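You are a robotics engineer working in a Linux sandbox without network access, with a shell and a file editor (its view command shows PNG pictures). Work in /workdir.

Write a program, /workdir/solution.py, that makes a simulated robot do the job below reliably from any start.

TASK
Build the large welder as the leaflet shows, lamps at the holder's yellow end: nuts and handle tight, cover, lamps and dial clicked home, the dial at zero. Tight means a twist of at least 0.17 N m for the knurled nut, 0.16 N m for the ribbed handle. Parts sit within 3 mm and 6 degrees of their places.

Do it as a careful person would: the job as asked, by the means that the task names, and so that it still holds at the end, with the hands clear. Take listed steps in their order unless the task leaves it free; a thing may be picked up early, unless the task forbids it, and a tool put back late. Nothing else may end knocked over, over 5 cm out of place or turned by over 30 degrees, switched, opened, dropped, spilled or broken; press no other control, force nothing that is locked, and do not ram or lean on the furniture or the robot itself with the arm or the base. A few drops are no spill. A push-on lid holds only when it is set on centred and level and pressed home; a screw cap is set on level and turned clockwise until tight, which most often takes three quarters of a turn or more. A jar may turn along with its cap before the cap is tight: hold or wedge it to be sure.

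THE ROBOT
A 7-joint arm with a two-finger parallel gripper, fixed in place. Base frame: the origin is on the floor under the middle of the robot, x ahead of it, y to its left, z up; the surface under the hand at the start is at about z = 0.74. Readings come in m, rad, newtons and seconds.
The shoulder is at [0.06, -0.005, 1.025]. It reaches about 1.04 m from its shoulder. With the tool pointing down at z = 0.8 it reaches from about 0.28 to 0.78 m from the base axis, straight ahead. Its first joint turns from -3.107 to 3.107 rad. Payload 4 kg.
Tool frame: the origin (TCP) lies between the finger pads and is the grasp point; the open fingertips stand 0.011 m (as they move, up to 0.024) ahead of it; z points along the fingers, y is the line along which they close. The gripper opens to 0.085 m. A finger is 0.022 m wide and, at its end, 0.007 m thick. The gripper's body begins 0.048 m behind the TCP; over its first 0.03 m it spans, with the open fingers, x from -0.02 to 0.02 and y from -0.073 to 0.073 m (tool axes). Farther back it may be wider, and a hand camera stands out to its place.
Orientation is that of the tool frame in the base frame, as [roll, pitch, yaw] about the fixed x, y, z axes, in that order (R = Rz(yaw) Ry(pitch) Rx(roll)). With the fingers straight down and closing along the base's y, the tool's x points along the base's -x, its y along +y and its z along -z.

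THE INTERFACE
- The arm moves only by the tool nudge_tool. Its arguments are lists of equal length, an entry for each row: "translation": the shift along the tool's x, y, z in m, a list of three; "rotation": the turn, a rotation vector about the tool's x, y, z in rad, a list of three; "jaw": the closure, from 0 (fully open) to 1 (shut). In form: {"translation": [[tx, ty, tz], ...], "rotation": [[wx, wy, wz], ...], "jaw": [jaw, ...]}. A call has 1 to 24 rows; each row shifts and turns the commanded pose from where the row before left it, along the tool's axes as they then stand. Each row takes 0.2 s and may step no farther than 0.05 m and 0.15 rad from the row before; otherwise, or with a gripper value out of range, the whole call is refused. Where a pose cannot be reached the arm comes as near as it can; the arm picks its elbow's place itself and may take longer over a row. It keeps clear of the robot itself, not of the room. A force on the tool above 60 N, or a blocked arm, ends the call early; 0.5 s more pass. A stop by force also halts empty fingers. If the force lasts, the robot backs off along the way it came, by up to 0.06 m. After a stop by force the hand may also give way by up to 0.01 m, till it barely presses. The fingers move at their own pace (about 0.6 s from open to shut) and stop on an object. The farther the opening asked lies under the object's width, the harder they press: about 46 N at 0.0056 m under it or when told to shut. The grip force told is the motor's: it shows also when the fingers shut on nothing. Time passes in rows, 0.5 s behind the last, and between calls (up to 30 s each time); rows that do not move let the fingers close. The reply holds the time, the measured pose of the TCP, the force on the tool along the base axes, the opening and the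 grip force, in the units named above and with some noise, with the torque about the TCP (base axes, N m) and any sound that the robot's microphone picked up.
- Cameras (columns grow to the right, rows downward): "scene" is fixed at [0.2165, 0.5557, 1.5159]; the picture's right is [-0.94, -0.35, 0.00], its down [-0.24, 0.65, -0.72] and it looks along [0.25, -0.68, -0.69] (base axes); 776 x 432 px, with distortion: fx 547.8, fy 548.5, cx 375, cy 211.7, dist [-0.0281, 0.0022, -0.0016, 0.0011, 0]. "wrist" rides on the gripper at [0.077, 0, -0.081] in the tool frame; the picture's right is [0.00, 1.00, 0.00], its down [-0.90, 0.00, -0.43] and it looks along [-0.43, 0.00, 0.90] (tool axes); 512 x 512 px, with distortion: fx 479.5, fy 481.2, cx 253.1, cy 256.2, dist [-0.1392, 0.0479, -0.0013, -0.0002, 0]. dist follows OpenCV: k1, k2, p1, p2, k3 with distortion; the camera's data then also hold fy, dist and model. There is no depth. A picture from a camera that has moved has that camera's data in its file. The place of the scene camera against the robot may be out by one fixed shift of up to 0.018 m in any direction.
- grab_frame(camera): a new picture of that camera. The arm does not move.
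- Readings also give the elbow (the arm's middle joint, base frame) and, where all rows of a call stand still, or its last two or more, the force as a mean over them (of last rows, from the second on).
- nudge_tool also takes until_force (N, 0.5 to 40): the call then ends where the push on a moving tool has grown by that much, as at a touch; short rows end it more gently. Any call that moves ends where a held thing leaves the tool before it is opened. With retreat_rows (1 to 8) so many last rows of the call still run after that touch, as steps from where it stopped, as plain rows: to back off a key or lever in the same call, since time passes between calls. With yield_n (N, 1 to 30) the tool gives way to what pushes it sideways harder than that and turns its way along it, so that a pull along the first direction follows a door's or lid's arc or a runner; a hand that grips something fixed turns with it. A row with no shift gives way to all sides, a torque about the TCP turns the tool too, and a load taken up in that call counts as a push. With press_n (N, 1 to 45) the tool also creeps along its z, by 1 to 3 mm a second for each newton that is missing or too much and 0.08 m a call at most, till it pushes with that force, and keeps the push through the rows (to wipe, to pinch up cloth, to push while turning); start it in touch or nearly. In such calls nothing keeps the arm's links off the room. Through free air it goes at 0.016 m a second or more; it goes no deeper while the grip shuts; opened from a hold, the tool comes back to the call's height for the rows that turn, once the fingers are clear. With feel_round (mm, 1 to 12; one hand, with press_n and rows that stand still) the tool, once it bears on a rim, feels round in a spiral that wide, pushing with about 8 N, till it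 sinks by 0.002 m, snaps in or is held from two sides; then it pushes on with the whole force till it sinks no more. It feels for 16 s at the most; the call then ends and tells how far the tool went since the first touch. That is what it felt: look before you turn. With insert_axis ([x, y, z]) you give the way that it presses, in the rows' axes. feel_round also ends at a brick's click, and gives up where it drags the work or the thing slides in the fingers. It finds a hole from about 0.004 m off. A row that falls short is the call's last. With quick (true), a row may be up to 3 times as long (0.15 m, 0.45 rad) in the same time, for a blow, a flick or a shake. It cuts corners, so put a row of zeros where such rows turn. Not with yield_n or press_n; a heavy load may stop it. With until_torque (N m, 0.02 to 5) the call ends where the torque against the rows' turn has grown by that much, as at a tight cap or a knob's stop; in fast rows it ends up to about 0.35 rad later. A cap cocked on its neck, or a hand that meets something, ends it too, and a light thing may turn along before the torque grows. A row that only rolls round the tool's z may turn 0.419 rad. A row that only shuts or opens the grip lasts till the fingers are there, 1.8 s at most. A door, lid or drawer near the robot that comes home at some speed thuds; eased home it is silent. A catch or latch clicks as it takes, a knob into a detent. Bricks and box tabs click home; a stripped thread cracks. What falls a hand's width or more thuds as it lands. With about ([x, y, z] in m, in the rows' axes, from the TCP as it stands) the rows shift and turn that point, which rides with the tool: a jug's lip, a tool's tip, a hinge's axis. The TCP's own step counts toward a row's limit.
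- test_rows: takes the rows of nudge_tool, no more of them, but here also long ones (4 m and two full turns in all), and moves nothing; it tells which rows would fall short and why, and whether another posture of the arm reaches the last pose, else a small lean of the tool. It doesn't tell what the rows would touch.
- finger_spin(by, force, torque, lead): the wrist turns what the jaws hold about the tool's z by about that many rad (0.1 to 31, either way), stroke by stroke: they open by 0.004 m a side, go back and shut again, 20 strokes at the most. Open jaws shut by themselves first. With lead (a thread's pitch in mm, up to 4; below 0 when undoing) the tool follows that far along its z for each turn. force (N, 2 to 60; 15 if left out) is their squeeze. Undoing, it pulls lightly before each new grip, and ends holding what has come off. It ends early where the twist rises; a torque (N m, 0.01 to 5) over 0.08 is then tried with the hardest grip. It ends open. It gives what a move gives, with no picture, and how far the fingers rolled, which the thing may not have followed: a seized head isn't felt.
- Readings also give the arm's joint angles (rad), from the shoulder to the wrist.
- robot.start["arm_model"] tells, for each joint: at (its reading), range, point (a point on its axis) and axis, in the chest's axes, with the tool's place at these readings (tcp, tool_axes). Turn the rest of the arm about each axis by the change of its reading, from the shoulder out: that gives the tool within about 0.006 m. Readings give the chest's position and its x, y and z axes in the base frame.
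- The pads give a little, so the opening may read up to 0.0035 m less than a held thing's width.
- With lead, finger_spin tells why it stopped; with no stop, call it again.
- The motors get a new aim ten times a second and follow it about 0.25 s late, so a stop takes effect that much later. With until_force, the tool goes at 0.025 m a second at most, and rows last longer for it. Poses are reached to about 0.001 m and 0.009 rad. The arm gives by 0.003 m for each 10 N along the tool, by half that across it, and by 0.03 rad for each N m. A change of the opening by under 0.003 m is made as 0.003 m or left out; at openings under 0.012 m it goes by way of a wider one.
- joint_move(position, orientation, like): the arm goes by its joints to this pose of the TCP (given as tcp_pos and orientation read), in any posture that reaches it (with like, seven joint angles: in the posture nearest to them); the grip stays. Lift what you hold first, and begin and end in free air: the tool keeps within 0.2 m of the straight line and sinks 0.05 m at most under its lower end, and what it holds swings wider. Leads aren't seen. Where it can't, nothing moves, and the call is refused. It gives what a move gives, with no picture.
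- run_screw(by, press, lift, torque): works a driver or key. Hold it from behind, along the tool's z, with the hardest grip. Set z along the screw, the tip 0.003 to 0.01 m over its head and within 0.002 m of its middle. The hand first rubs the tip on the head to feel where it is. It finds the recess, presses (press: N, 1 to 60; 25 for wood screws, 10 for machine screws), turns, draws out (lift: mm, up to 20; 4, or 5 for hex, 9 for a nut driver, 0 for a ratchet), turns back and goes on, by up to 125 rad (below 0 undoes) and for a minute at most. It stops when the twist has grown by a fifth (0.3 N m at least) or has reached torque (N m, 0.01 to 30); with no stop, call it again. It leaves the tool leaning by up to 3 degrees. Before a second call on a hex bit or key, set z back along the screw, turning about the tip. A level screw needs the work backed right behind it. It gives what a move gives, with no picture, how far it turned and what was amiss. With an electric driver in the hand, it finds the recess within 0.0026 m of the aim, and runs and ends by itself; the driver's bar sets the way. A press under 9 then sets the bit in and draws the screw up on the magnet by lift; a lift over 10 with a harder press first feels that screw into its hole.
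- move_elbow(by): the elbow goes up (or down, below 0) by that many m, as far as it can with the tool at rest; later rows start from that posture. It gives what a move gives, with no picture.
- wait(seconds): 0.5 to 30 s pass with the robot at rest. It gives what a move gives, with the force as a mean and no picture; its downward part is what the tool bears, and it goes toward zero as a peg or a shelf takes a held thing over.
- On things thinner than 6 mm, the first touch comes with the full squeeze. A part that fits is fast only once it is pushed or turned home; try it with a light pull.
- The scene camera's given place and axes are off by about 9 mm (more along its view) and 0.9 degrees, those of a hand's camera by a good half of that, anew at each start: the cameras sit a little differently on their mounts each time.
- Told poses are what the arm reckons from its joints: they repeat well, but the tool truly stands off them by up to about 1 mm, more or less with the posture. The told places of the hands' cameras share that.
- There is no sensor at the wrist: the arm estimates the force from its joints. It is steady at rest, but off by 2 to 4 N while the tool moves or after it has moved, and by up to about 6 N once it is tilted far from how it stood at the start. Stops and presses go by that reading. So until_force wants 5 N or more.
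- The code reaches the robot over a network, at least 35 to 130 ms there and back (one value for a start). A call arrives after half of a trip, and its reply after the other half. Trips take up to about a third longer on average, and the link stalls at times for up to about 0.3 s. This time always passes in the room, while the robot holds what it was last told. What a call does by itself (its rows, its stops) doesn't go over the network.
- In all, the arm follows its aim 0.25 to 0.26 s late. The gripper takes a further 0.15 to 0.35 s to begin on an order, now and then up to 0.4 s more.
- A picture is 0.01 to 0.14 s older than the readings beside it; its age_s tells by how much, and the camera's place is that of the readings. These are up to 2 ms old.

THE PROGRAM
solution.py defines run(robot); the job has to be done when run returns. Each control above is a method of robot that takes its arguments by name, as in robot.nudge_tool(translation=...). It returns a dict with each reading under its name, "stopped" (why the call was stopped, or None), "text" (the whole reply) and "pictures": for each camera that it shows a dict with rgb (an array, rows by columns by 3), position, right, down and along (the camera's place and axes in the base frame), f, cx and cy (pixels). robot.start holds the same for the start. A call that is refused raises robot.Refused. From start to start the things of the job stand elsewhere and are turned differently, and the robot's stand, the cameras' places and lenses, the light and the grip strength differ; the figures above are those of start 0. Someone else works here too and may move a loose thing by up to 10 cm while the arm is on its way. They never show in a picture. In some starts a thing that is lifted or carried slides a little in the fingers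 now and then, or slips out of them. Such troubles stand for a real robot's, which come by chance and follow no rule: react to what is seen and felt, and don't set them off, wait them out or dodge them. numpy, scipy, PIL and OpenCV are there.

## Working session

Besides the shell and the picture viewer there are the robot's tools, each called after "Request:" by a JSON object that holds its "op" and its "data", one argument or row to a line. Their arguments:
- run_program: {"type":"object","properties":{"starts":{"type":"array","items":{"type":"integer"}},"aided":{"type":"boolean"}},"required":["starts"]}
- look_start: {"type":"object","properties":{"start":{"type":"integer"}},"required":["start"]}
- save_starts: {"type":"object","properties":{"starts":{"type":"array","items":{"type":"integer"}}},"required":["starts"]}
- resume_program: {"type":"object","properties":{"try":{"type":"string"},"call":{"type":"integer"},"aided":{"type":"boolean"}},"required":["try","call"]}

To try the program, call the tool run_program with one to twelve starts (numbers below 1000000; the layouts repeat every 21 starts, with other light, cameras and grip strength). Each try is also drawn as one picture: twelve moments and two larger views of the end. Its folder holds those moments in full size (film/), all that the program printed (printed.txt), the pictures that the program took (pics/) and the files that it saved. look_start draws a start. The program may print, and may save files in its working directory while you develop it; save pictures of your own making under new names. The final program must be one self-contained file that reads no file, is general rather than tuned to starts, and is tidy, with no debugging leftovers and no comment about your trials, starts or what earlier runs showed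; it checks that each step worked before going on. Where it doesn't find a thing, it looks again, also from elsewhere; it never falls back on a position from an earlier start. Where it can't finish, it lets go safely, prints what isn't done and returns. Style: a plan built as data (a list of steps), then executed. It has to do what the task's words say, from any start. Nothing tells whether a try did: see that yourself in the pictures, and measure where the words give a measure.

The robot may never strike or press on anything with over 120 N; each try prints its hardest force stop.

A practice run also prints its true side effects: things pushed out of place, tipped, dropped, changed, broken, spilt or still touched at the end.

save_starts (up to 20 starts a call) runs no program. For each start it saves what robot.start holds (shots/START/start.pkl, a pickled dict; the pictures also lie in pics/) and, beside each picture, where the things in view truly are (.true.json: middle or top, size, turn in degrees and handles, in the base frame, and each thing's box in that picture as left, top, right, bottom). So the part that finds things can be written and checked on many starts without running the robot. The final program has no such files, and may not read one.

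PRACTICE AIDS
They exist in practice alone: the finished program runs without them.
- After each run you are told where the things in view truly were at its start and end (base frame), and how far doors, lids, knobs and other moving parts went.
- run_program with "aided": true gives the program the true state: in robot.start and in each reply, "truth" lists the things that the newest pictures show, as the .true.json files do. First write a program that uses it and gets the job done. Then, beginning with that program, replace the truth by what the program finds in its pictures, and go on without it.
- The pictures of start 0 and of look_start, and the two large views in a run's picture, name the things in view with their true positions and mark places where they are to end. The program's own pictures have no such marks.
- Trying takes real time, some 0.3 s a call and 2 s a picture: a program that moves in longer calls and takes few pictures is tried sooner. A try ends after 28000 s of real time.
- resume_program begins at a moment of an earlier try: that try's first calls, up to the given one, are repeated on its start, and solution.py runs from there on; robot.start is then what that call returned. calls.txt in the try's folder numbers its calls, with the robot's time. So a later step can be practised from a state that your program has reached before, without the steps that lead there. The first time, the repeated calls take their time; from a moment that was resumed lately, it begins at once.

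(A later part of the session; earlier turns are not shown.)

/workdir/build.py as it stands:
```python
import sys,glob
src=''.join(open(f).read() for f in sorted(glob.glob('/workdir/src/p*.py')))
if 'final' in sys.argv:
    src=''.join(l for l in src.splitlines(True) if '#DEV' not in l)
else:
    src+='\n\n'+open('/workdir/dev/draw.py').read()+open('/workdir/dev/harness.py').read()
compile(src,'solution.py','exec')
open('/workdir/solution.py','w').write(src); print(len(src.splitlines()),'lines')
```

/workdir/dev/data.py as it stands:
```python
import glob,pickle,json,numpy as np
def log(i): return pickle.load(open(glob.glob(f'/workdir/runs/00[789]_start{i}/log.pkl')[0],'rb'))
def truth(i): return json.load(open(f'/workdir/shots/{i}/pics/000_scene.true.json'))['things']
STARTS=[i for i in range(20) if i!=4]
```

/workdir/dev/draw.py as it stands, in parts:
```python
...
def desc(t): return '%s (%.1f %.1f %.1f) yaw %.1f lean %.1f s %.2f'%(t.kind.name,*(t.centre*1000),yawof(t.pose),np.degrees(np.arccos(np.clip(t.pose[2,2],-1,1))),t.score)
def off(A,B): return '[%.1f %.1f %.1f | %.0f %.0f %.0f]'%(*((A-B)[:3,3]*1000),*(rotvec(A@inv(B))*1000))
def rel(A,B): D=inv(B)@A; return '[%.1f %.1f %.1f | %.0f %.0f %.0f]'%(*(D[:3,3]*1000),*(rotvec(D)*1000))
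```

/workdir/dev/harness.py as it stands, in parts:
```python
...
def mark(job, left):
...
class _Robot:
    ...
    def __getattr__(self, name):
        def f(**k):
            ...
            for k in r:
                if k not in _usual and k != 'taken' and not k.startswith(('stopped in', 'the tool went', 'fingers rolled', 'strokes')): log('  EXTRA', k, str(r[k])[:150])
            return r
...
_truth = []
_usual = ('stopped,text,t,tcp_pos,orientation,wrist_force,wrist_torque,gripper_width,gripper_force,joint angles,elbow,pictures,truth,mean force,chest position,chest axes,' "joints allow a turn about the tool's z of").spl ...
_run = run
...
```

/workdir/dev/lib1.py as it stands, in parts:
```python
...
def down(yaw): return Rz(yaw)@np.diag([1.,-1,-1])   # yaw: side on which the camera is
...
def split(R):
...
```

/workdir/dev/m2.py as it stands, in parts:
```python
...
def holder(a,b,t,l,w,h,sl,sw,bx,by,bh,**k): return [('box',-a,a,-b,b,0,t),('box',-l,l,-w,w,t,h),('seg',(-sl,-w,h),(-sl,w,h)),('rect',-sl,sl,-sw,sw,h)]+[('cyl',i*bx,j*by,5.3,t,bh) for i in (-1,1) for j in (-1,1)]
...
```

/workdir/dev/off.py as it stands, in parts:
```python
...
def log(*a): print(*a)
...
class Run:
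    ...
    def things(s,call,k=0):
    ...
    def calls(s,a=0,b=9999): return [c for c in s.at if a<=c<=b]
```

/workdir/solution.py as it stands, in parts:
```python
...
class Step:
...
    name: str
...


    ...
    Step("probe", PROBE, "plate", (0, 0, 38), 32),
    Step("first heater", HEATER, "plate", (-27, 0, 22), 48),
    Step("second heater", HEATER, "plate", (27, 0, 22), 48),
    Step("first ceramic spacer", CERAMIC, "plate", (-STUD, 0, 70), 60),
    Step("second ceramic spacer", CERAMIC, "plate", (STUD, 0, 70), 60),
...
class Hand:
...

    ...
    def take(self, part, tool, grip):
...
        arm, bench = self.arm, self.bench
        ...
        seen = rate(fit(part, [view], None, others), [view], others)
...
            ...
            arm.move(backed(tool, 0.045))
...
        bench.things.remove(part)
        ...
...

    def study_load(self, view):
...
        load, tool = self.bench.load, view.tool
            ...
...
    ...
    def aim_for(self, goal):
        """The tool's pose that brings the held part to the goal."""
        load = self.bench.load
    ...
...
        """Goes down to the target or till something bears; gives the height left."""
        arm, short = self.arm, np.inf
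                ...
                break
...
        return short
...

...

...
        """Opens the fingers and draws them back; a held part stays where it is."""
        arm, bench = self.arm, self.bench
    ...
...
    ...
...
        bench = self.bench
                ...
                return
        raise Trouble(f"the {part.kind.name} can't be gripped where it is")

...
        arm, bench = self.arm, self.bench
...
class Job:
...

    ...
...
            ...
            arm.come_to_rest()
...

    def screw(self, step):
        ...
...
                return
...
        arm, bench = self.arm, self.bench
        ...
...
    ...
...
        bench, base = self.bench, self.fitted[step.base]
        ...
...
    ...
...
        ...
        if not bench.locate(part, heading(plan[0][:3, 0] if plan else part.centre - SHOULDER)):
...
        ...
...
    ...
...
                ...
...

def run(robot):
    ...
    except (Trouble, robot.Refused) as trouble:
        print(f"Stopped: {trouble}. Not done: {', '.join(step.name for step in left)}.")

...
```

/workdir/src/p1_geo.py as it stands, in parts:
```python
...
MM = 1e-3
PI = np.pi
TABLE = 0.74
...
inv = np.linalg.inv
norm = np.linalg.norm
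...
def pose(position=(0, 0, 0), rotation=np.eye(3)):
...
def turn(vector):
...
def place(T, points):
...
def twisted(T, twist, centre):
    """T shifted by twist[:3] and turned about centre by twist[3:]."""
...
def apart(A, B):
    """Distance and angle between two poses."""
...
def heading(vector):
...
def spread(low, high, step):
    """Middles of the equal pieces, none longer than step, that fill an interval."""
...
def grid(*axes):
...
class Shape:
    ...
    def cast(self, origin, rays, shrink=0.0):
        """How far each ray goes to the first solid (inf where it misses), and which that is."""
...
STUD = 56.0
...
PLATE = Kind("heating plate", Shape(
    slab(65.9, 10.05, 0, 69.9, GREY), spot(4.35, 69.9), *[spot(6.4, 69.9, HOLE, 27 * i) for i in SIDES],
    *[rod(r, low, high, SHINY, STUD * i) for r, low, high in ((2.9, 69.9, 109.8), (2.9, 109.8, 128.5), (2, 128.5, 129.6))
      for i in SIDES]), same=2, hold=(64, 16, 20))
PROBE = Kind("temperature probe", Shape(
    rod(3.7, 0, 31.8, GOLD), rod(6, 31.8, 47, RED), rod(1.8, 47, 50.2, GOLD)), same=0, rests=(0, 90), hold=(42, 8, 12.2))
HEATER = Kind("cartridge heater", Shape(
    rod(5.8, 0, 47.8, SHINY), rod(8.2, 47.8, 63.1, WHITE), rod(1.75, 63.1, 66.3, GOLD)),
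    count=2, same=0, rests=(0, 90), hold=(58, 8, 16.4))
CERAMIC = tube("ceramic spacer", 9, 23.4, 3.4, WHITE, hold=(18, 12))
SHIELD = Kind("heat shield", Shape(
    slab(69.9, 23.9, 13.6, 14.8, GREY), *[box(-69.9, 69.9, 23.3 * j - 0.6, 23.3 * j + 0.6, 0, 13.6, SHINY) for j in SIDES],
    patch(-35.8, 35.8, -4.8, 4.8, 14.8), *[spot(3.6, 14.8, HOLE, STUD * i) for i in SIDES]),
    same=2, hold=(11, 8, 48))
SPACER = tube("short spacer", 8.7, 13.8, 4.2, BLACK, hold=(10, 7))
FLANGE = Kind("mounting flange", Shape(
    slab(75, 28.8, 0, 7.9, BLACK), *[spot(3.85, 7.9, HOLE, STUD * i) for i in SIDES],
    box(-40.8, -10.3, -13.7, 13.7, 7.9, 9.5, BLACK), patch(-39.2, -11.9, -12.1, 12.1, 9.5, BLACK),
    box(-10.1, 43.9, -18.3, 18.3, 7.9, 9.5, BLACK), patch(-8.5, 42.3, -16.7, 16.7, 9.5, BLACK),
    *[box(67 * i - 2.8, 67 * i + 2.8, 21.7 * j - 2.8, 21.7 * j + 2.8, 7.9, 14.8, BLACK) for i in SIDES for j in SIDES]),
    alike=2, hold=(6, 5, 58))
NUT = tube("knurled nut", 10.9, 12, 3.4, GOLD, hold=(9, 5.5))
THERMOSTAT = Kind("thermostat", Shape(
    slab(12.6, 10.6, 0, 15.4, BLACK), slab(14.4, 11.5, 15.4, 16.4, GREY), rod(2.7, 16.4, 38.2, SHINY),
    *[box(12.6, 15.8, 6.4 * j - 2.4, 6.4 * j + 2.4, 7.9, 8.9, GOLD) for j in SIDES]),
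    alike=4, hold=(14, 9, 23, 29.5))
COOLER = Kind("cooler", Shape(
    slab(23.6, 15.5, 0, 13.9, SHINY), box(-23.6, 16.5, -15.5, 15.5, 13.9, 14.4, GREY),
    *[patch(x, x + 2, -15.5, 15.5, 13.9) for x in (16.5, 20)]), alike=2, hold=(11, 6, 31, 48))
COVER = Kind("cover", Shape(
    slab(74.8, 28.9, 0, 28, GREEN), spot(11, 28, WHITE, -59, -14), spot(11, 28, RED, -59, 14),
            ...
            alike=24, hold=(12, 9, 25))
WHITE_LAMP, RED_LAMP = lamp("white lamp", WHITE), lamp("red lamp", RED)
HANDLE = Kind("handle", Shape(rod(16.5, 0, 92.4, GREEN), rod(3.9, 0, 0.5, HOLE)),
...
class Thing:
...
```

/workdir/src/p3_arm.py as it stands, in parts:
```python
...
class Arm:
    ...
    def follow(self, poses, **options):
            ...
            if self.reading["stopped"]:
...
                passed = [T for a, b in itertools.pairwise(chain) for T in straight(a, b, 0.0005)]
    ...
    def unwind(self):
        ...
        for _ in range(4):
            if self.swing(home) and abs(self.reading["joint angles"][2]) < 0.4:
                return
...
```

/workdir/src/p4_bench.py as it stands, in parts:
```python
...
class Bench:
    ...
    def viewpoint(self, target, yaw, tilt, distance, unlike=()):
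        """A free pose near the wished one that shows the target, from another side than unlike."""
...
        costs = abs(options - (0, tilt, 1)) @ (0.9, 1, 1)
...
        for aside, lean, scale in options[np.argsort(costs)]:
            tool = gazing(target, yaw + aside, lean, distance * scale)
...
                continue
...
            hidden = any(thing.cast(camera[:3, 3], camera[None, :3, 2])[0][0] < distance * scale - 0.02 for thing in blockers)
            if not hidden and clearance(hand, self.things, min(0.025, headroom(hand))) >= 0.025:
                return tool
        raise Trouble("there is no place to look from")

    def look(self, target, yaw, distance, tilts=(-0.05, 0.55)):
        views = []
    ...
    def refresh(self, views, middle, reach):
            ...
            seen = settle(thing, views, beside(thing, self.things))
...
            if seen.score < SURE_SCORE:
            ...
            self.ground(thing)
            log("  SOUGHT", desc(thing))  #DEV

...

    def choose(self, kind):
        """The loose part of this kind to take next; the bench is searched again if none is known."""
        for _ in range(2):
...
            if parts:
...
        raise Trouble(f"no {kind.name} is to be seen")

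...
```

```bash
cd /workdir
cat > src/p5_job.py <<'E'


# ---------------------------------------------------------------- the job

@dataclass
class Step:
    """A part goes to its seat, given in mm in the frame of a thing fitted before it, and is
    guided over the last stroke mm. One that is then clicked home, or screwed to a twist in N m,
    first stands up to proud mm above its seat."""
    name: str
    kind: Kind
    base: str
    seat: tuple
    stroke: float
    proud: float = 0.0
    click: bool = False
    twist: float = 0.0


PLAN = [
    Step("plate", PLATE, "holder", (0, 0, 8), 28),
    Step("probe", PROBE, "plate", (0, 0, 38), 32),
    Step("first heater", HEATER, "plate", (-27, 0, 22), 48),
    Step("second heater", HEATER, "plate", (27, 0, 22), 48),
    Step("first ceramic spacer", CERAMIC, "plate", (-STUD, 0, 70), 60),
    Step("second ceramic spacer", CERAMIC, "plate", (STUD, 0, 70), 60),
    Step("heat shield", SHIELD, "plate", (0, 0, 81), 36),
    Step("first short spacer", SPACER, "plate", (-STUD, 0, 95.8), 34),
    Step("second short spacer", SPACER, "plate", (STUD, 0, 95.8), 34),
    Step("flange", FLANGE, "plate", (0, 0, 109.7), 20),
    Step("first nut", NUT, "plate", (-STUD, 0, 117.8), 12, proud=6, twist=0.17),
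    Step("second nut", NUT, "plate", (STUD, 0, 117.8), 12, proud=6, twist=0.17),
    Step("thermostat", THERMOSTAT, "flange", (-25.8, 0, 8), 2),
    Step("cooler", COOLER, "flange", (16.9, 0, 8), 2),
    Step("cover", COVER, "flange", (0, 0, 8), 39, proud=5, click=True),
    Step("dial", DIAL, "cover", (-26.9, 0, 28), 11, proud=7, click=True),
    Step("white lamp", WHITE_LAMP, "cover", (-59, -14, 18.9), 9.1, proud=5, click=True),
    Step("red lamp", RED_LAMP, "cover", (-59, 14, 18.9), 9.1, proud=5, click=True),
    Step("handle", HANDLE, "cover", (24, 0, 28), 12, proud=8, twist=0.16),
]


class Hand:
    """Takes things, carries them and puts them down."""

    def __init__(self, arm, bench):
        self.arm, self.bench, self.grip = arm, bench, None

    def plan(self, part, goals, stroke=0.03, most_lean=60):
        return plan_carry(part, goals, self.bench.others(part), self.arm.aim, stroke, most_lean)

    def take(self, part, tool, grip):
        """Grips the part and lifts it."""
        arm, bench = self.arm, self.bench
        arm.opening = grip.opening
        bench.go(backed(tool, 0.045))
        view, others = bench.snap(), bench.around(part)
        seen = rate(fit(part, [view], None, others), [view], others)
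        log("  last %.2f" % seen.score, off(seen.pose, part.pose), "lean %.0f" % lean_of(tool))  #DEV
        if seen.score < 0.6 * part.score or apart(seen.pose, part.pose)[0] > 0.004:
            raise Trouble(f"the {part.kind.name} has moved")
        tool = between(part.pose, seen.pose, 0.6) @ inv(part.pose) @ tool
        arm.move(backed(tool, 0.025), 0.01)
        if not any(arm.move(tool, 0.004, rest=1, until_force=9) for _ in range(2)):
            arm.move(backed(tool, 0.045))
            raise Trouble(f"something is in the way of the {part.kind.name}")
        self.grip = grip
        arm.set_jaws(0)
        log("  gripped %.1f/%.1f %.0fN" % (arm.width * 1000, grip.width * 1000, arm.reading["gripper_force"]), off(arm.tool, tool))  #DEV
        if not -0.004 < arm.width - grip.width < 0.003:
            self.let_go()
            raise Trouble(f"the {part.kind.name} isn't gripped as planned")
        bench.things.remove(part)
        bench.load = Thing(part.kind, pose((inv(arm.tool) @ tool)[:3, 3] * (1, 0, 1)) @ inv(grip.tool))
        self.study_load(bench.snap())
        if not arm.move(raised(tool, 0.03), 0.006):
            raise Trouble(f"the {part.kind.name} doesn't come up")

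    def study_load(self, view):
        """Measures how the part sits between the fingers, where it may have slid."""
        load, tool = self.bench.load, view.tool
        held, fingers = Thing(load.kind, tool @ load.pose), [Thing(jaws(round(view.width, 3), BULK), tool)]
        ways = np.zeros((4, 6))
        ways[0, :3], ways[1, :3], ways[2, :3], ways[3, 3:] = *tool[:3, :3].T, tool[:3, 1]
        seen = fit(held, [view], ways[:2] * [[0.0003], [0.0001]], fingers)
        score = edge_score(seen, [view], fingers)
        log("  hand", off(inv(tool) @ seen.pose, load.pose).split("|")[0], "e %.2f" % score)  #DEV
        if load.score and (score < 0.85 * load.score or norm(seen.centre - held.centre) > 0.0009):
            guesses = [Thing(load.kind, twisted(held.pose, np.array([x, 0, z, pitch]) @ ways, tool[:3, 3]))
                       for x, z, pitch in grid((0, -0.003, 0.003), (0, 0.004), (0, -0.12, 0.12))]
            options = [fit(guess, [view], ways * [[0.003], [0.0001], [0.003], [0.08]], fingers) for guess in guesses]
            best = max(options, key=lambda option: edge_score(option, [view], fingers) - 8 * norm(option.centre - held.centre))
            log("  SLID?", off(inv(tool) @ best.pose, load.pose), "e %.2f was %.2f" % (edge_score(best, [view], fingers), load.score))  #DEV
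            if edge_score(best, [view], fingers) > score + 0.03:
                seen, score = best, edge_score(best, [view], fingers)
        load.pose, load.score = inv(tool) @ seen.pose, score

    def aim_for(self, goal):
        """The tool's pose that brings the held part to the goal."""
        load = self.bench.load
        if load.kind.same == 0:
            goal = goal @ turn(heading((inv(goal) @ self.arm.aim @ load.pose)[:, 0]) * Z)
        return goal @ inv(load.pose)

    def lower(self, target, beyond=0.0015):
        """Goes down to the target or till something bears; gives the height left."""
        arm, short = self.arm, np.inf
        for _ in range(3):
            before = short
            through = arm.move(raised(target, -beyond), 0.002, rest=1, until_force=8)
            self.expect_load()
            short = arm.tool[2, 3] - target[2, 3]
            if through or short < 0.0015 or short > before - 0.001:
                break
        log("  down %.1f" % (short * 1000), off(arm.tool, target), arm.force)  #DEV
        return short

    def holds(self):
        return self.arm.width > self.grip.width - 0.005 and "left the tool" not in (self.arm.reading["stopped"] or "")

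    def expect_load(self):
        if not self.holds():
            raise Trouble(f"the {self.bench.load.kind.name} slipped out of the fingers")

    def let_go(self):
        """Opens the fingers and draws them back; a held part stays where it is."""
        arm, bench = self.arm, self.bench
        if bench.load:
            bench.things.append(Thing(bench.load.kind, arm.tool @ bench.load.pose, SURE_SCORE))
            bench.load = None
        arm.set_jaws(self.grip.opening)
        arm.move(backed(arm.aim, 0.045), 0.008, rest=1)
        arm.come_to_rest()
        return bench.things[-1]

    def set_down(self, goal):
        bench = self.bench
        bench.go(raised(goal, 0.02) @ inv(bench.load.pose))
        self.study_load(bench.snap())
        target = self.aim_for(goal)
        self.arm.move(raised(target, 0.007), 0.005)
        self.lower(target, 0.001)
        bench.ground(self.let_go())

    def stage(self, part):
        """Moves a part to a free place, and toward standing as it will be fitted."""
        spot = pose(self.bench.free_spot(part))
        standing = spun(spot @ resting(part.kind, 0), 12)
        plan = self.plan(part, standing)
        if plan is None and 90 in part.kind.rests:
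            lying = [spot @ turn(yaw * Z) @ T for yaw in spread(-PI, PI, PI / 6) for T in spun(resting(part.kind, 90), 2)]
            plan = self.plan(part, [T for T in lying if self.plan(Thing(part.kind, T), standing)])
        if plan is None:
            return False
        log("  STAGE", desc(Thing(part.kind, plan[2])))  #DEV
        self.take(part, *plan[:2])
        self.set_down(plan[2])
        return True

    def free_up(self, part):
        """Does something about a part that can't be fitted from where it is."""
        bench = self.bench
        if self.stage(part):
            return
        for other in sorted(beside(part, bench.things, 0.04), key=lambda other: gap(part, other, 0.05)):
            if other.loose and bench.locate(other, heading(other.centre - SHOULDER)) and self.stage(other):
                return
        raise Trouble(f"the {part.kind.name} can't be gripped where it is")

    def recover(self):
        """Gets back to an empty hand, clear of the work."""
        arm, bench = self.arm, self.bench
        if bench.load and not self.holds():
            lost = Thing(bench.load.kind, arm.tool @ bench.load.pose, SURE_SCORE)
            lost.pose = pose(lost.centre * (1, 1, 0)) @ turn(heading(lost.pose[:3, 0]) * Z) @ resting(lost.kind, 0)
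            bench.things.append(lost)
            bench.load, arm.opening = None, self.grip.opening
        arm.move(within_reach(raised(arm.aim, 0.06)), 0.008, rest=2)
        arm.come_to_rest()
        if bench.load:
            held = Thing(bench.load.kind, arm.aim @ bench.load.pose)
            lean = min(held.kind.rests, key=lambda lean: abs(np.cos(np.radians(lean)) - held.pose[2, 2]))
            rest = pose(bench.free_spot(held)) @ turn(heading(held.pose[:3, 2 if lean == 90 else 0]) * Z) @ resting(held.kind, lean)
            self.set_down(min(spun(rest, 24), key=lambda T: apart(T, held.pose)[1]))


class Job:
    """Carries out the steps of the plan."""

    def __init__(self, robot):
        self.arm = Arm(robot)
        self.bench = Bench(self.arm)
        self.hand = Hand(self.arm, self.bench)
        self.fitted = {}

    def prepare(self):
        self.arm.unwind()
        self.bench.survey()
        self.fitted["holder"] = self.bench.holder

    def seat(self, step):
        return self.fitted[step.base].pose @ pose(np.array(step.seat) * MM)

    def plan(self, step, part):
        goals = spun(raised(self.seat(step), step.proud * MM * bool(step.twist)), step.kind.same or 24)
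        return self.hand.plan(part, goals, step.stroke * MM + 0.01, 0 if step.twist else 60)

    def insert(self, step, goal):
        """Lines the held part up over its seat and lowers it in."""
        arm, bench, hand = self.arm, self.bench, self.hand
        base, stroke = self.fitted[step.base], step.stroke * MM
        goal = raised(goal, (self.seat(step) - goal)[2, 3])
        seat, enough = inv(base.pose) @ goal, step.proud * MM + (0.0012 if step.stroke < 3 else 0.0025)
        for _ in range(3):
            bench.go(raised(goal, stroke + 0.015) @ inv(bench.load.pose))
            for height in (0.007, 0.003):
                view = bench.snap()
                hand.study_load(view)
                seen = fit(base, [view], 0.01 * slide(base), bench.around(base), blurs=(1.5, 1, 0.8))
                log("  base", off(seen.pose @ seat, goal), "arm", off(view.tool, arm.aim))  #DEV
                target = hand.aim_for(seen.pose @ seat)
                arm.move(raised(target, stroke + height), 0.004, rest=2)
                arm.come_to_rest()
            short = hand.lower(target)
            if short > enough:
                bench.snap()  #DEV
                arm.push(10, feel_round=2)
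                short = arm.tool[2, 3] - target[2, 3]
                log("  FELT", off(arm.tool, target), arm.force, (arm.reading["stopped"] or "")[:50])  #DEV
            bench.snap()  #DEV
            hand.expect_load()
            if short < enough:
                return
            arm.move(raised(arm.aim, stroke + 0.01 - short), 0.004, rest=2)
            arm.come_to_rest()
        raise Trouble(f"the {step.name} doesn't go in")

    def screw(self, step):
        arm = self.arm
        for _ in range(8):
            arm.call("finger_spin", by=20, lead=0.15, torque=1.35 * step.twist, force=20)
            log("  spin", arm.reading["fingers rolled"], arm.reading["stopped"], arm.tool[2, 3])  #DEV
            if "torque asked" in (arm.reading["stopped"] or ""):
                return

    def click(self, step, part):
        """Presses the part home with the closed fingertips."""
        arm, bench = self.arm, self.bench
        top = place(self.seat(step), (0, 0, 0.028 if part.kind is COVER else part.shape.corners[-1, 2]))
        tool = pose(top) @ turn(heading(self.seat(step)[:3, 1]) * Z) @ FLIP @ pose(-tip_ahead(0) * Z)
        arm.opening = 0
        bench.go(raised(tool, step.proud * MM + 0.012))
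        arm.move(raised(tool, -0.001), 0.002, until_force=7)
        log("  touch %.1f" % ((arm.tool - tool)[2, 3] * 1000))  #DEV
        for force in (15, 25, 35, 45):
            arm.push(force, rows=6)
            log("  press %d %.1f" % (force, (arm.tool - tool)[2, 3] * 1000), arm.force, arm.reading["stopped"])  #DEV
        arm.move(raised(tool, 0.03), 0.008, rest=2)
        arm.come_to_rest()

    def inspect(self, step, part, goal):
        """Measures the part and what it sits on; True if it is in its place."""
        bench, base = self.bench, self.fitted[step.base]
        seat = inv(base.pose) @ raised(goal, (self.seat(step) - goal)[2, 3])
        part.pose = base.pose @ seat
        self.arm.opening = 0.07
        middle = bench.holder.centre * (1, 1, 0) + part.centre * Z
        views = bench.look(middle, heading(bench.holder.pose[:3, 1]), 0.19 + 0.5 * part.shape.corners[-1, 2])
        if base is not bench.holder:
            seen = fit(base, views, 0.05 * slide(base), bench.around(base), blurs=(2, 1.5, 1, 0.8, 0.8))
            log("  rebase", off(seen.pose, base.pose))  #DEV
            base.pose = seen.pose
        others = bench.around(part)
        seen = rate(fit(part, views, slide(part, 0.004), others), views, others)
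        distance, angle = apart(seen.pose, base.pose @ seat)
        log("  check %.2f" % seen.score, rel(seen.pose, base.pose @ seat))  #DEV
        part.pose = fit(part, views, None, others).pose
        return seen.score > LEAST_SCORE and (step.proud or distance < 0.003) and (angle < 0.1 or part.kind.same == 0)

    def attempt(self, step):
        """One go at a step; False where it only got the part into a better place."""
        arm, bench, hand = self.arm, self.bench, self.hand
        if abs(arm.reading["joint angles"][2]) > 0.6:
            bench.go(within_reach(raised(arm.aim, max(0, 1.08 - arm.aim[2, 3]))))
            arm.swing(arm.aim)
        arm.opening = 0.07
        part = bench.choose(step.kind)
        plan = self.plan(step, part)
        if not bench.locate(part, heading(plan[0][:3, 0] if plan else part.centre - SHOULDER)):
            raise Trouble(f"the {part.kind.name} isn't to be found")
        plan = self.plan(step, part)
        if plan is None:
            hand.free_up(part)
            return False
        tool, grip, goal = plan
        hand.take(part, tool, grip)
        self.insert(step, goal)
        if step.twist:
            self.screw(step)
        part = hand.let_go()
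        if step.click:
            self.click(step, part)
        if not self.inspect(step, part, goal):
            raise Trouble(f"the {step.name} isn't in its place")
        part.loose, self.fitted[step.name] = False, part
        return True

    def carry_out(self, step):
        troubles = []
        for _ in range(9):
            try:
                if troubles or self.bench.load:
                    self.hand.recover()
                if self.attempt(step):
                    return
            except Trouble as trouble:
                log("  TROUBLE", trouble)  #DEV
                troubles.append(trouble)
        raise Trouble(troubles[-1] if troubles else "no way to grip the part was found")


def run(robot):
    job, left = Job(robot), list(PLAN)
    try:
        job.prepare()
        while left:
            mark(job, left)  #DEV
            job.carry_out(left[0])
            left.pop(0)
    except (Trouble, robot.Refused) as trouble:
        print(f"Stopped: {trouble}. Not done: {', '.join(step.name for step in left)}.")
E
python3 - <<'E'
def sub(f,a,b):
    s=open(f).read(); assert a in s,(f,a); open(f,'w').write(s.replace(a,b,1))
f='/workdir/src/p4_bench.py'
s=open(f).read()
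a=s.index("        options = grid((0, 0.5"); b=s.index("    def look(")
s=s[:a]+'''        options = grid((0, 0.5, -0.5, 1.1, -1.1, 1.8, -1.8), np.arange(-0.8, 0.95, 0.1), (1, 1.2, 1.45, 1.8))
        sights = np.array([turn((yaw + aside) * Z)[:3, :3] @ turn(lean * Y)[:3, 2] for aside, lean, _ in options])
        costs = abs(options - (0, tilt, 1)) @ (0.9, 1, 1)
        for view in unlike:
            costs += 8 * np.maximum(0, 0.5 - norm(sights + view.pose[:3, 2], axis=1))
        for aside, lean, scale in options[np.argsort(costs)]:
            tool = gazing(target, yaw + aside, lean, distance * scale)
            if joints_for(tool) is None:
                continue
            camera, hand = tool @ CAMERA, hand_at(tool, self.arm.opening)
            hidden = any(thing.cast(camera[:3, 3], camera[None, :3, 2])[0][0] < distance * scale - 0.02 for thing in blockers)
            if not hidden and clearance(hand, self.things, min(0.025, headroom(hand))) >= 0.025:
                return tool
        raise Trouble("there is no place to look from")

'''+s[b:]
s=s.replace('''        blockers = [thing for thing in self.things if 0.003 < thing.distance([target])[0] < 0.2]''','''        blockers = [thing for thing in self.things if 0.012 < thing.distance([target])[0] < 0.2]''')
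s=s.replace('''            log("  seen", desc(seen), off(seen.pose, thing.pose))  #DEV''','''            log("  seen", desc(seen), off(seen.pose, thing.pose), np.array([100 * rate(fit(v, views), views).score for v in variants(seen)]) if 1 < len(variants(seen)) < 5 else "")  #DEV''')
s=s.replace('''log("  sought"''','''log("  SOUGHT"''')
s+='''
    def choose(self, kind):
        """The loose part of this kind to take next; the bench is searched again if none is known."""
        for _ in range(2):
            parts = [thing for thing in self.things if thing.kind is kind and thing.loose and thing.score]
            if parts:
                return max(parts, key=lambda part: (part.score == SURE_SCORE, clearance([part], self.others(part), 0.05)))
            self.take_stock([self.develop(*shot) for shot in self.sweep(self.holder.centre)])
        raise Trouble(f"no {kind.name} is to be seen")

    def free_spot(self, part):
        """A place on the bench, well within reach, with room round it."""
        spots = self.holder.centre * (1, 1, 0) + grid(np.arange(-0.22, 0.1, 0.02), np.arange(-0.36, 0.37, 0.02), [0])
        room = np.min([thing.distance(spots + (TABLE + 0.01) * Z) for thing in self.others(part)], axis=0)
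        merit = (np.minimum(room, 0.07 + part.shape.radius) - 0.3 * abs(norm(spots, axis=1) - 0.52)
                 - 0.03 * norm(spots - part.centre, axis=1))
        return spots[np.argmax(merit)]
'''
open(f,'w').write(s)
sub('/workdir/src/p3_arm.py','''log("  stop", self.reading["stopped"][:70], off(self.tool, self.aim), self.force)  #DEV''','''"as was asked" in self.reading["stopped"] or log("  STOP", self.reading["stopped"][:70], off(self.tool, self.aim), self.force)  #DEV''')
E
cat > dev/s.py <<'E'
# s.py RUN start [from-step-substring] [nsteps]: per-step log;  s.py RUN: only the notable lines of all starts
import sys,glob,re
run=sys.argv[1]
if len(sys.argv)>2:
    L=open(f'/workdir/runs/{run}_start{sys.argv[2]}/log.txt').read().splitlines(); on=len(sys.argv)<4; n=int(sys.argv[4]) if len(sys.argv)>4 else 1
    for l in L:
        if ' == ' in l:
            if not on and sys.argv[3] in l: on=True
            elif on and len(sys.argv)>3:
                n-=1
                if n<=0: break
        if on and 'stock' not in l: print(re.sub(r' +',' ',l[:5]+l[10:])[:150])
else:
    for d in sorted(glob.glob(f'/workdir/runs/{run}_start*'),key=lambda d:int(d.split('start')[1])):
        s=d.split('start')[1]+':'; step=''; last=''
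        for l in open(d+'/log.txt'):
            w=l.split()
            if not w: continue
            if ' == ' in l: step=''.join(x[:5] if i else x[:3] if x in('first','second') else x[:6] for i,x in enumerate(l.split('== ')[1].split(' cpu')[0].split()))
            elif len(w)>2 and w[2] in('FELT','SLID?','TROUBLE','STAGE','SOUGHT','STOP','DRAG'):
                if step!=last: s+=' <'+step+'>'; last=step
                s+=' '+(w[2].lower() if w[2]!='TROUBLE' else '!'+w[0]+' '+' '.join(w[3:])[-34:]+';')
            elif len(w)>2 and w[2]=='END': s+=' END@%s t%s cpu%s'%(step,w[1],w[4])
            elif 'Error' in l: s+=' '+l.strip()
        print(s[:700])
E
python3 build.py && cd dev && python3 -c "
from off import *
r=Run('012_start11'); T=r.things(r.calls()[-1]); 
class A: opening=.07
b=Bench(A); b.things=T; b.holder=T[0]
for t in T:
  if t.kind is CERAMIC:
    class V: pass
    tl=b.viewpoint(t.centre,0,-.05,.17); V.pose=tl@CAMERA; t2=b.viewpoint(t.centre,0,.55,.17,[V]); print(desc(t),V.pose[:3,2],(t2@CAMERA)[:3,2],b.free_spot(t))
"
```

```text
1634 lines
ceramic spacer (723.5 -36.6 751.7) yaw 0.0 lean 0.0 s 0.54 [ 0. -0. -1.] [-0.39 -0.   -0.92] [0.49 0.17 0.  ]
ceramic spacer (904.0 12.1 748.7) yaw -0.7 lean 90.0 s 0.48 [ 0.17 -0.1  -0.98] [ 0.5  -0.27 -0.83] [0.49 0.17 0.  ]
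```

```bash
cd /workdir && wc -l src/*.py
```

```text
  331 src/p1_geo.py
  385 src/p2_see.py
  307 src/p3_arm.py
  209 src/p4_bench.py
  331 src/p5_job.py
 1563 total
```

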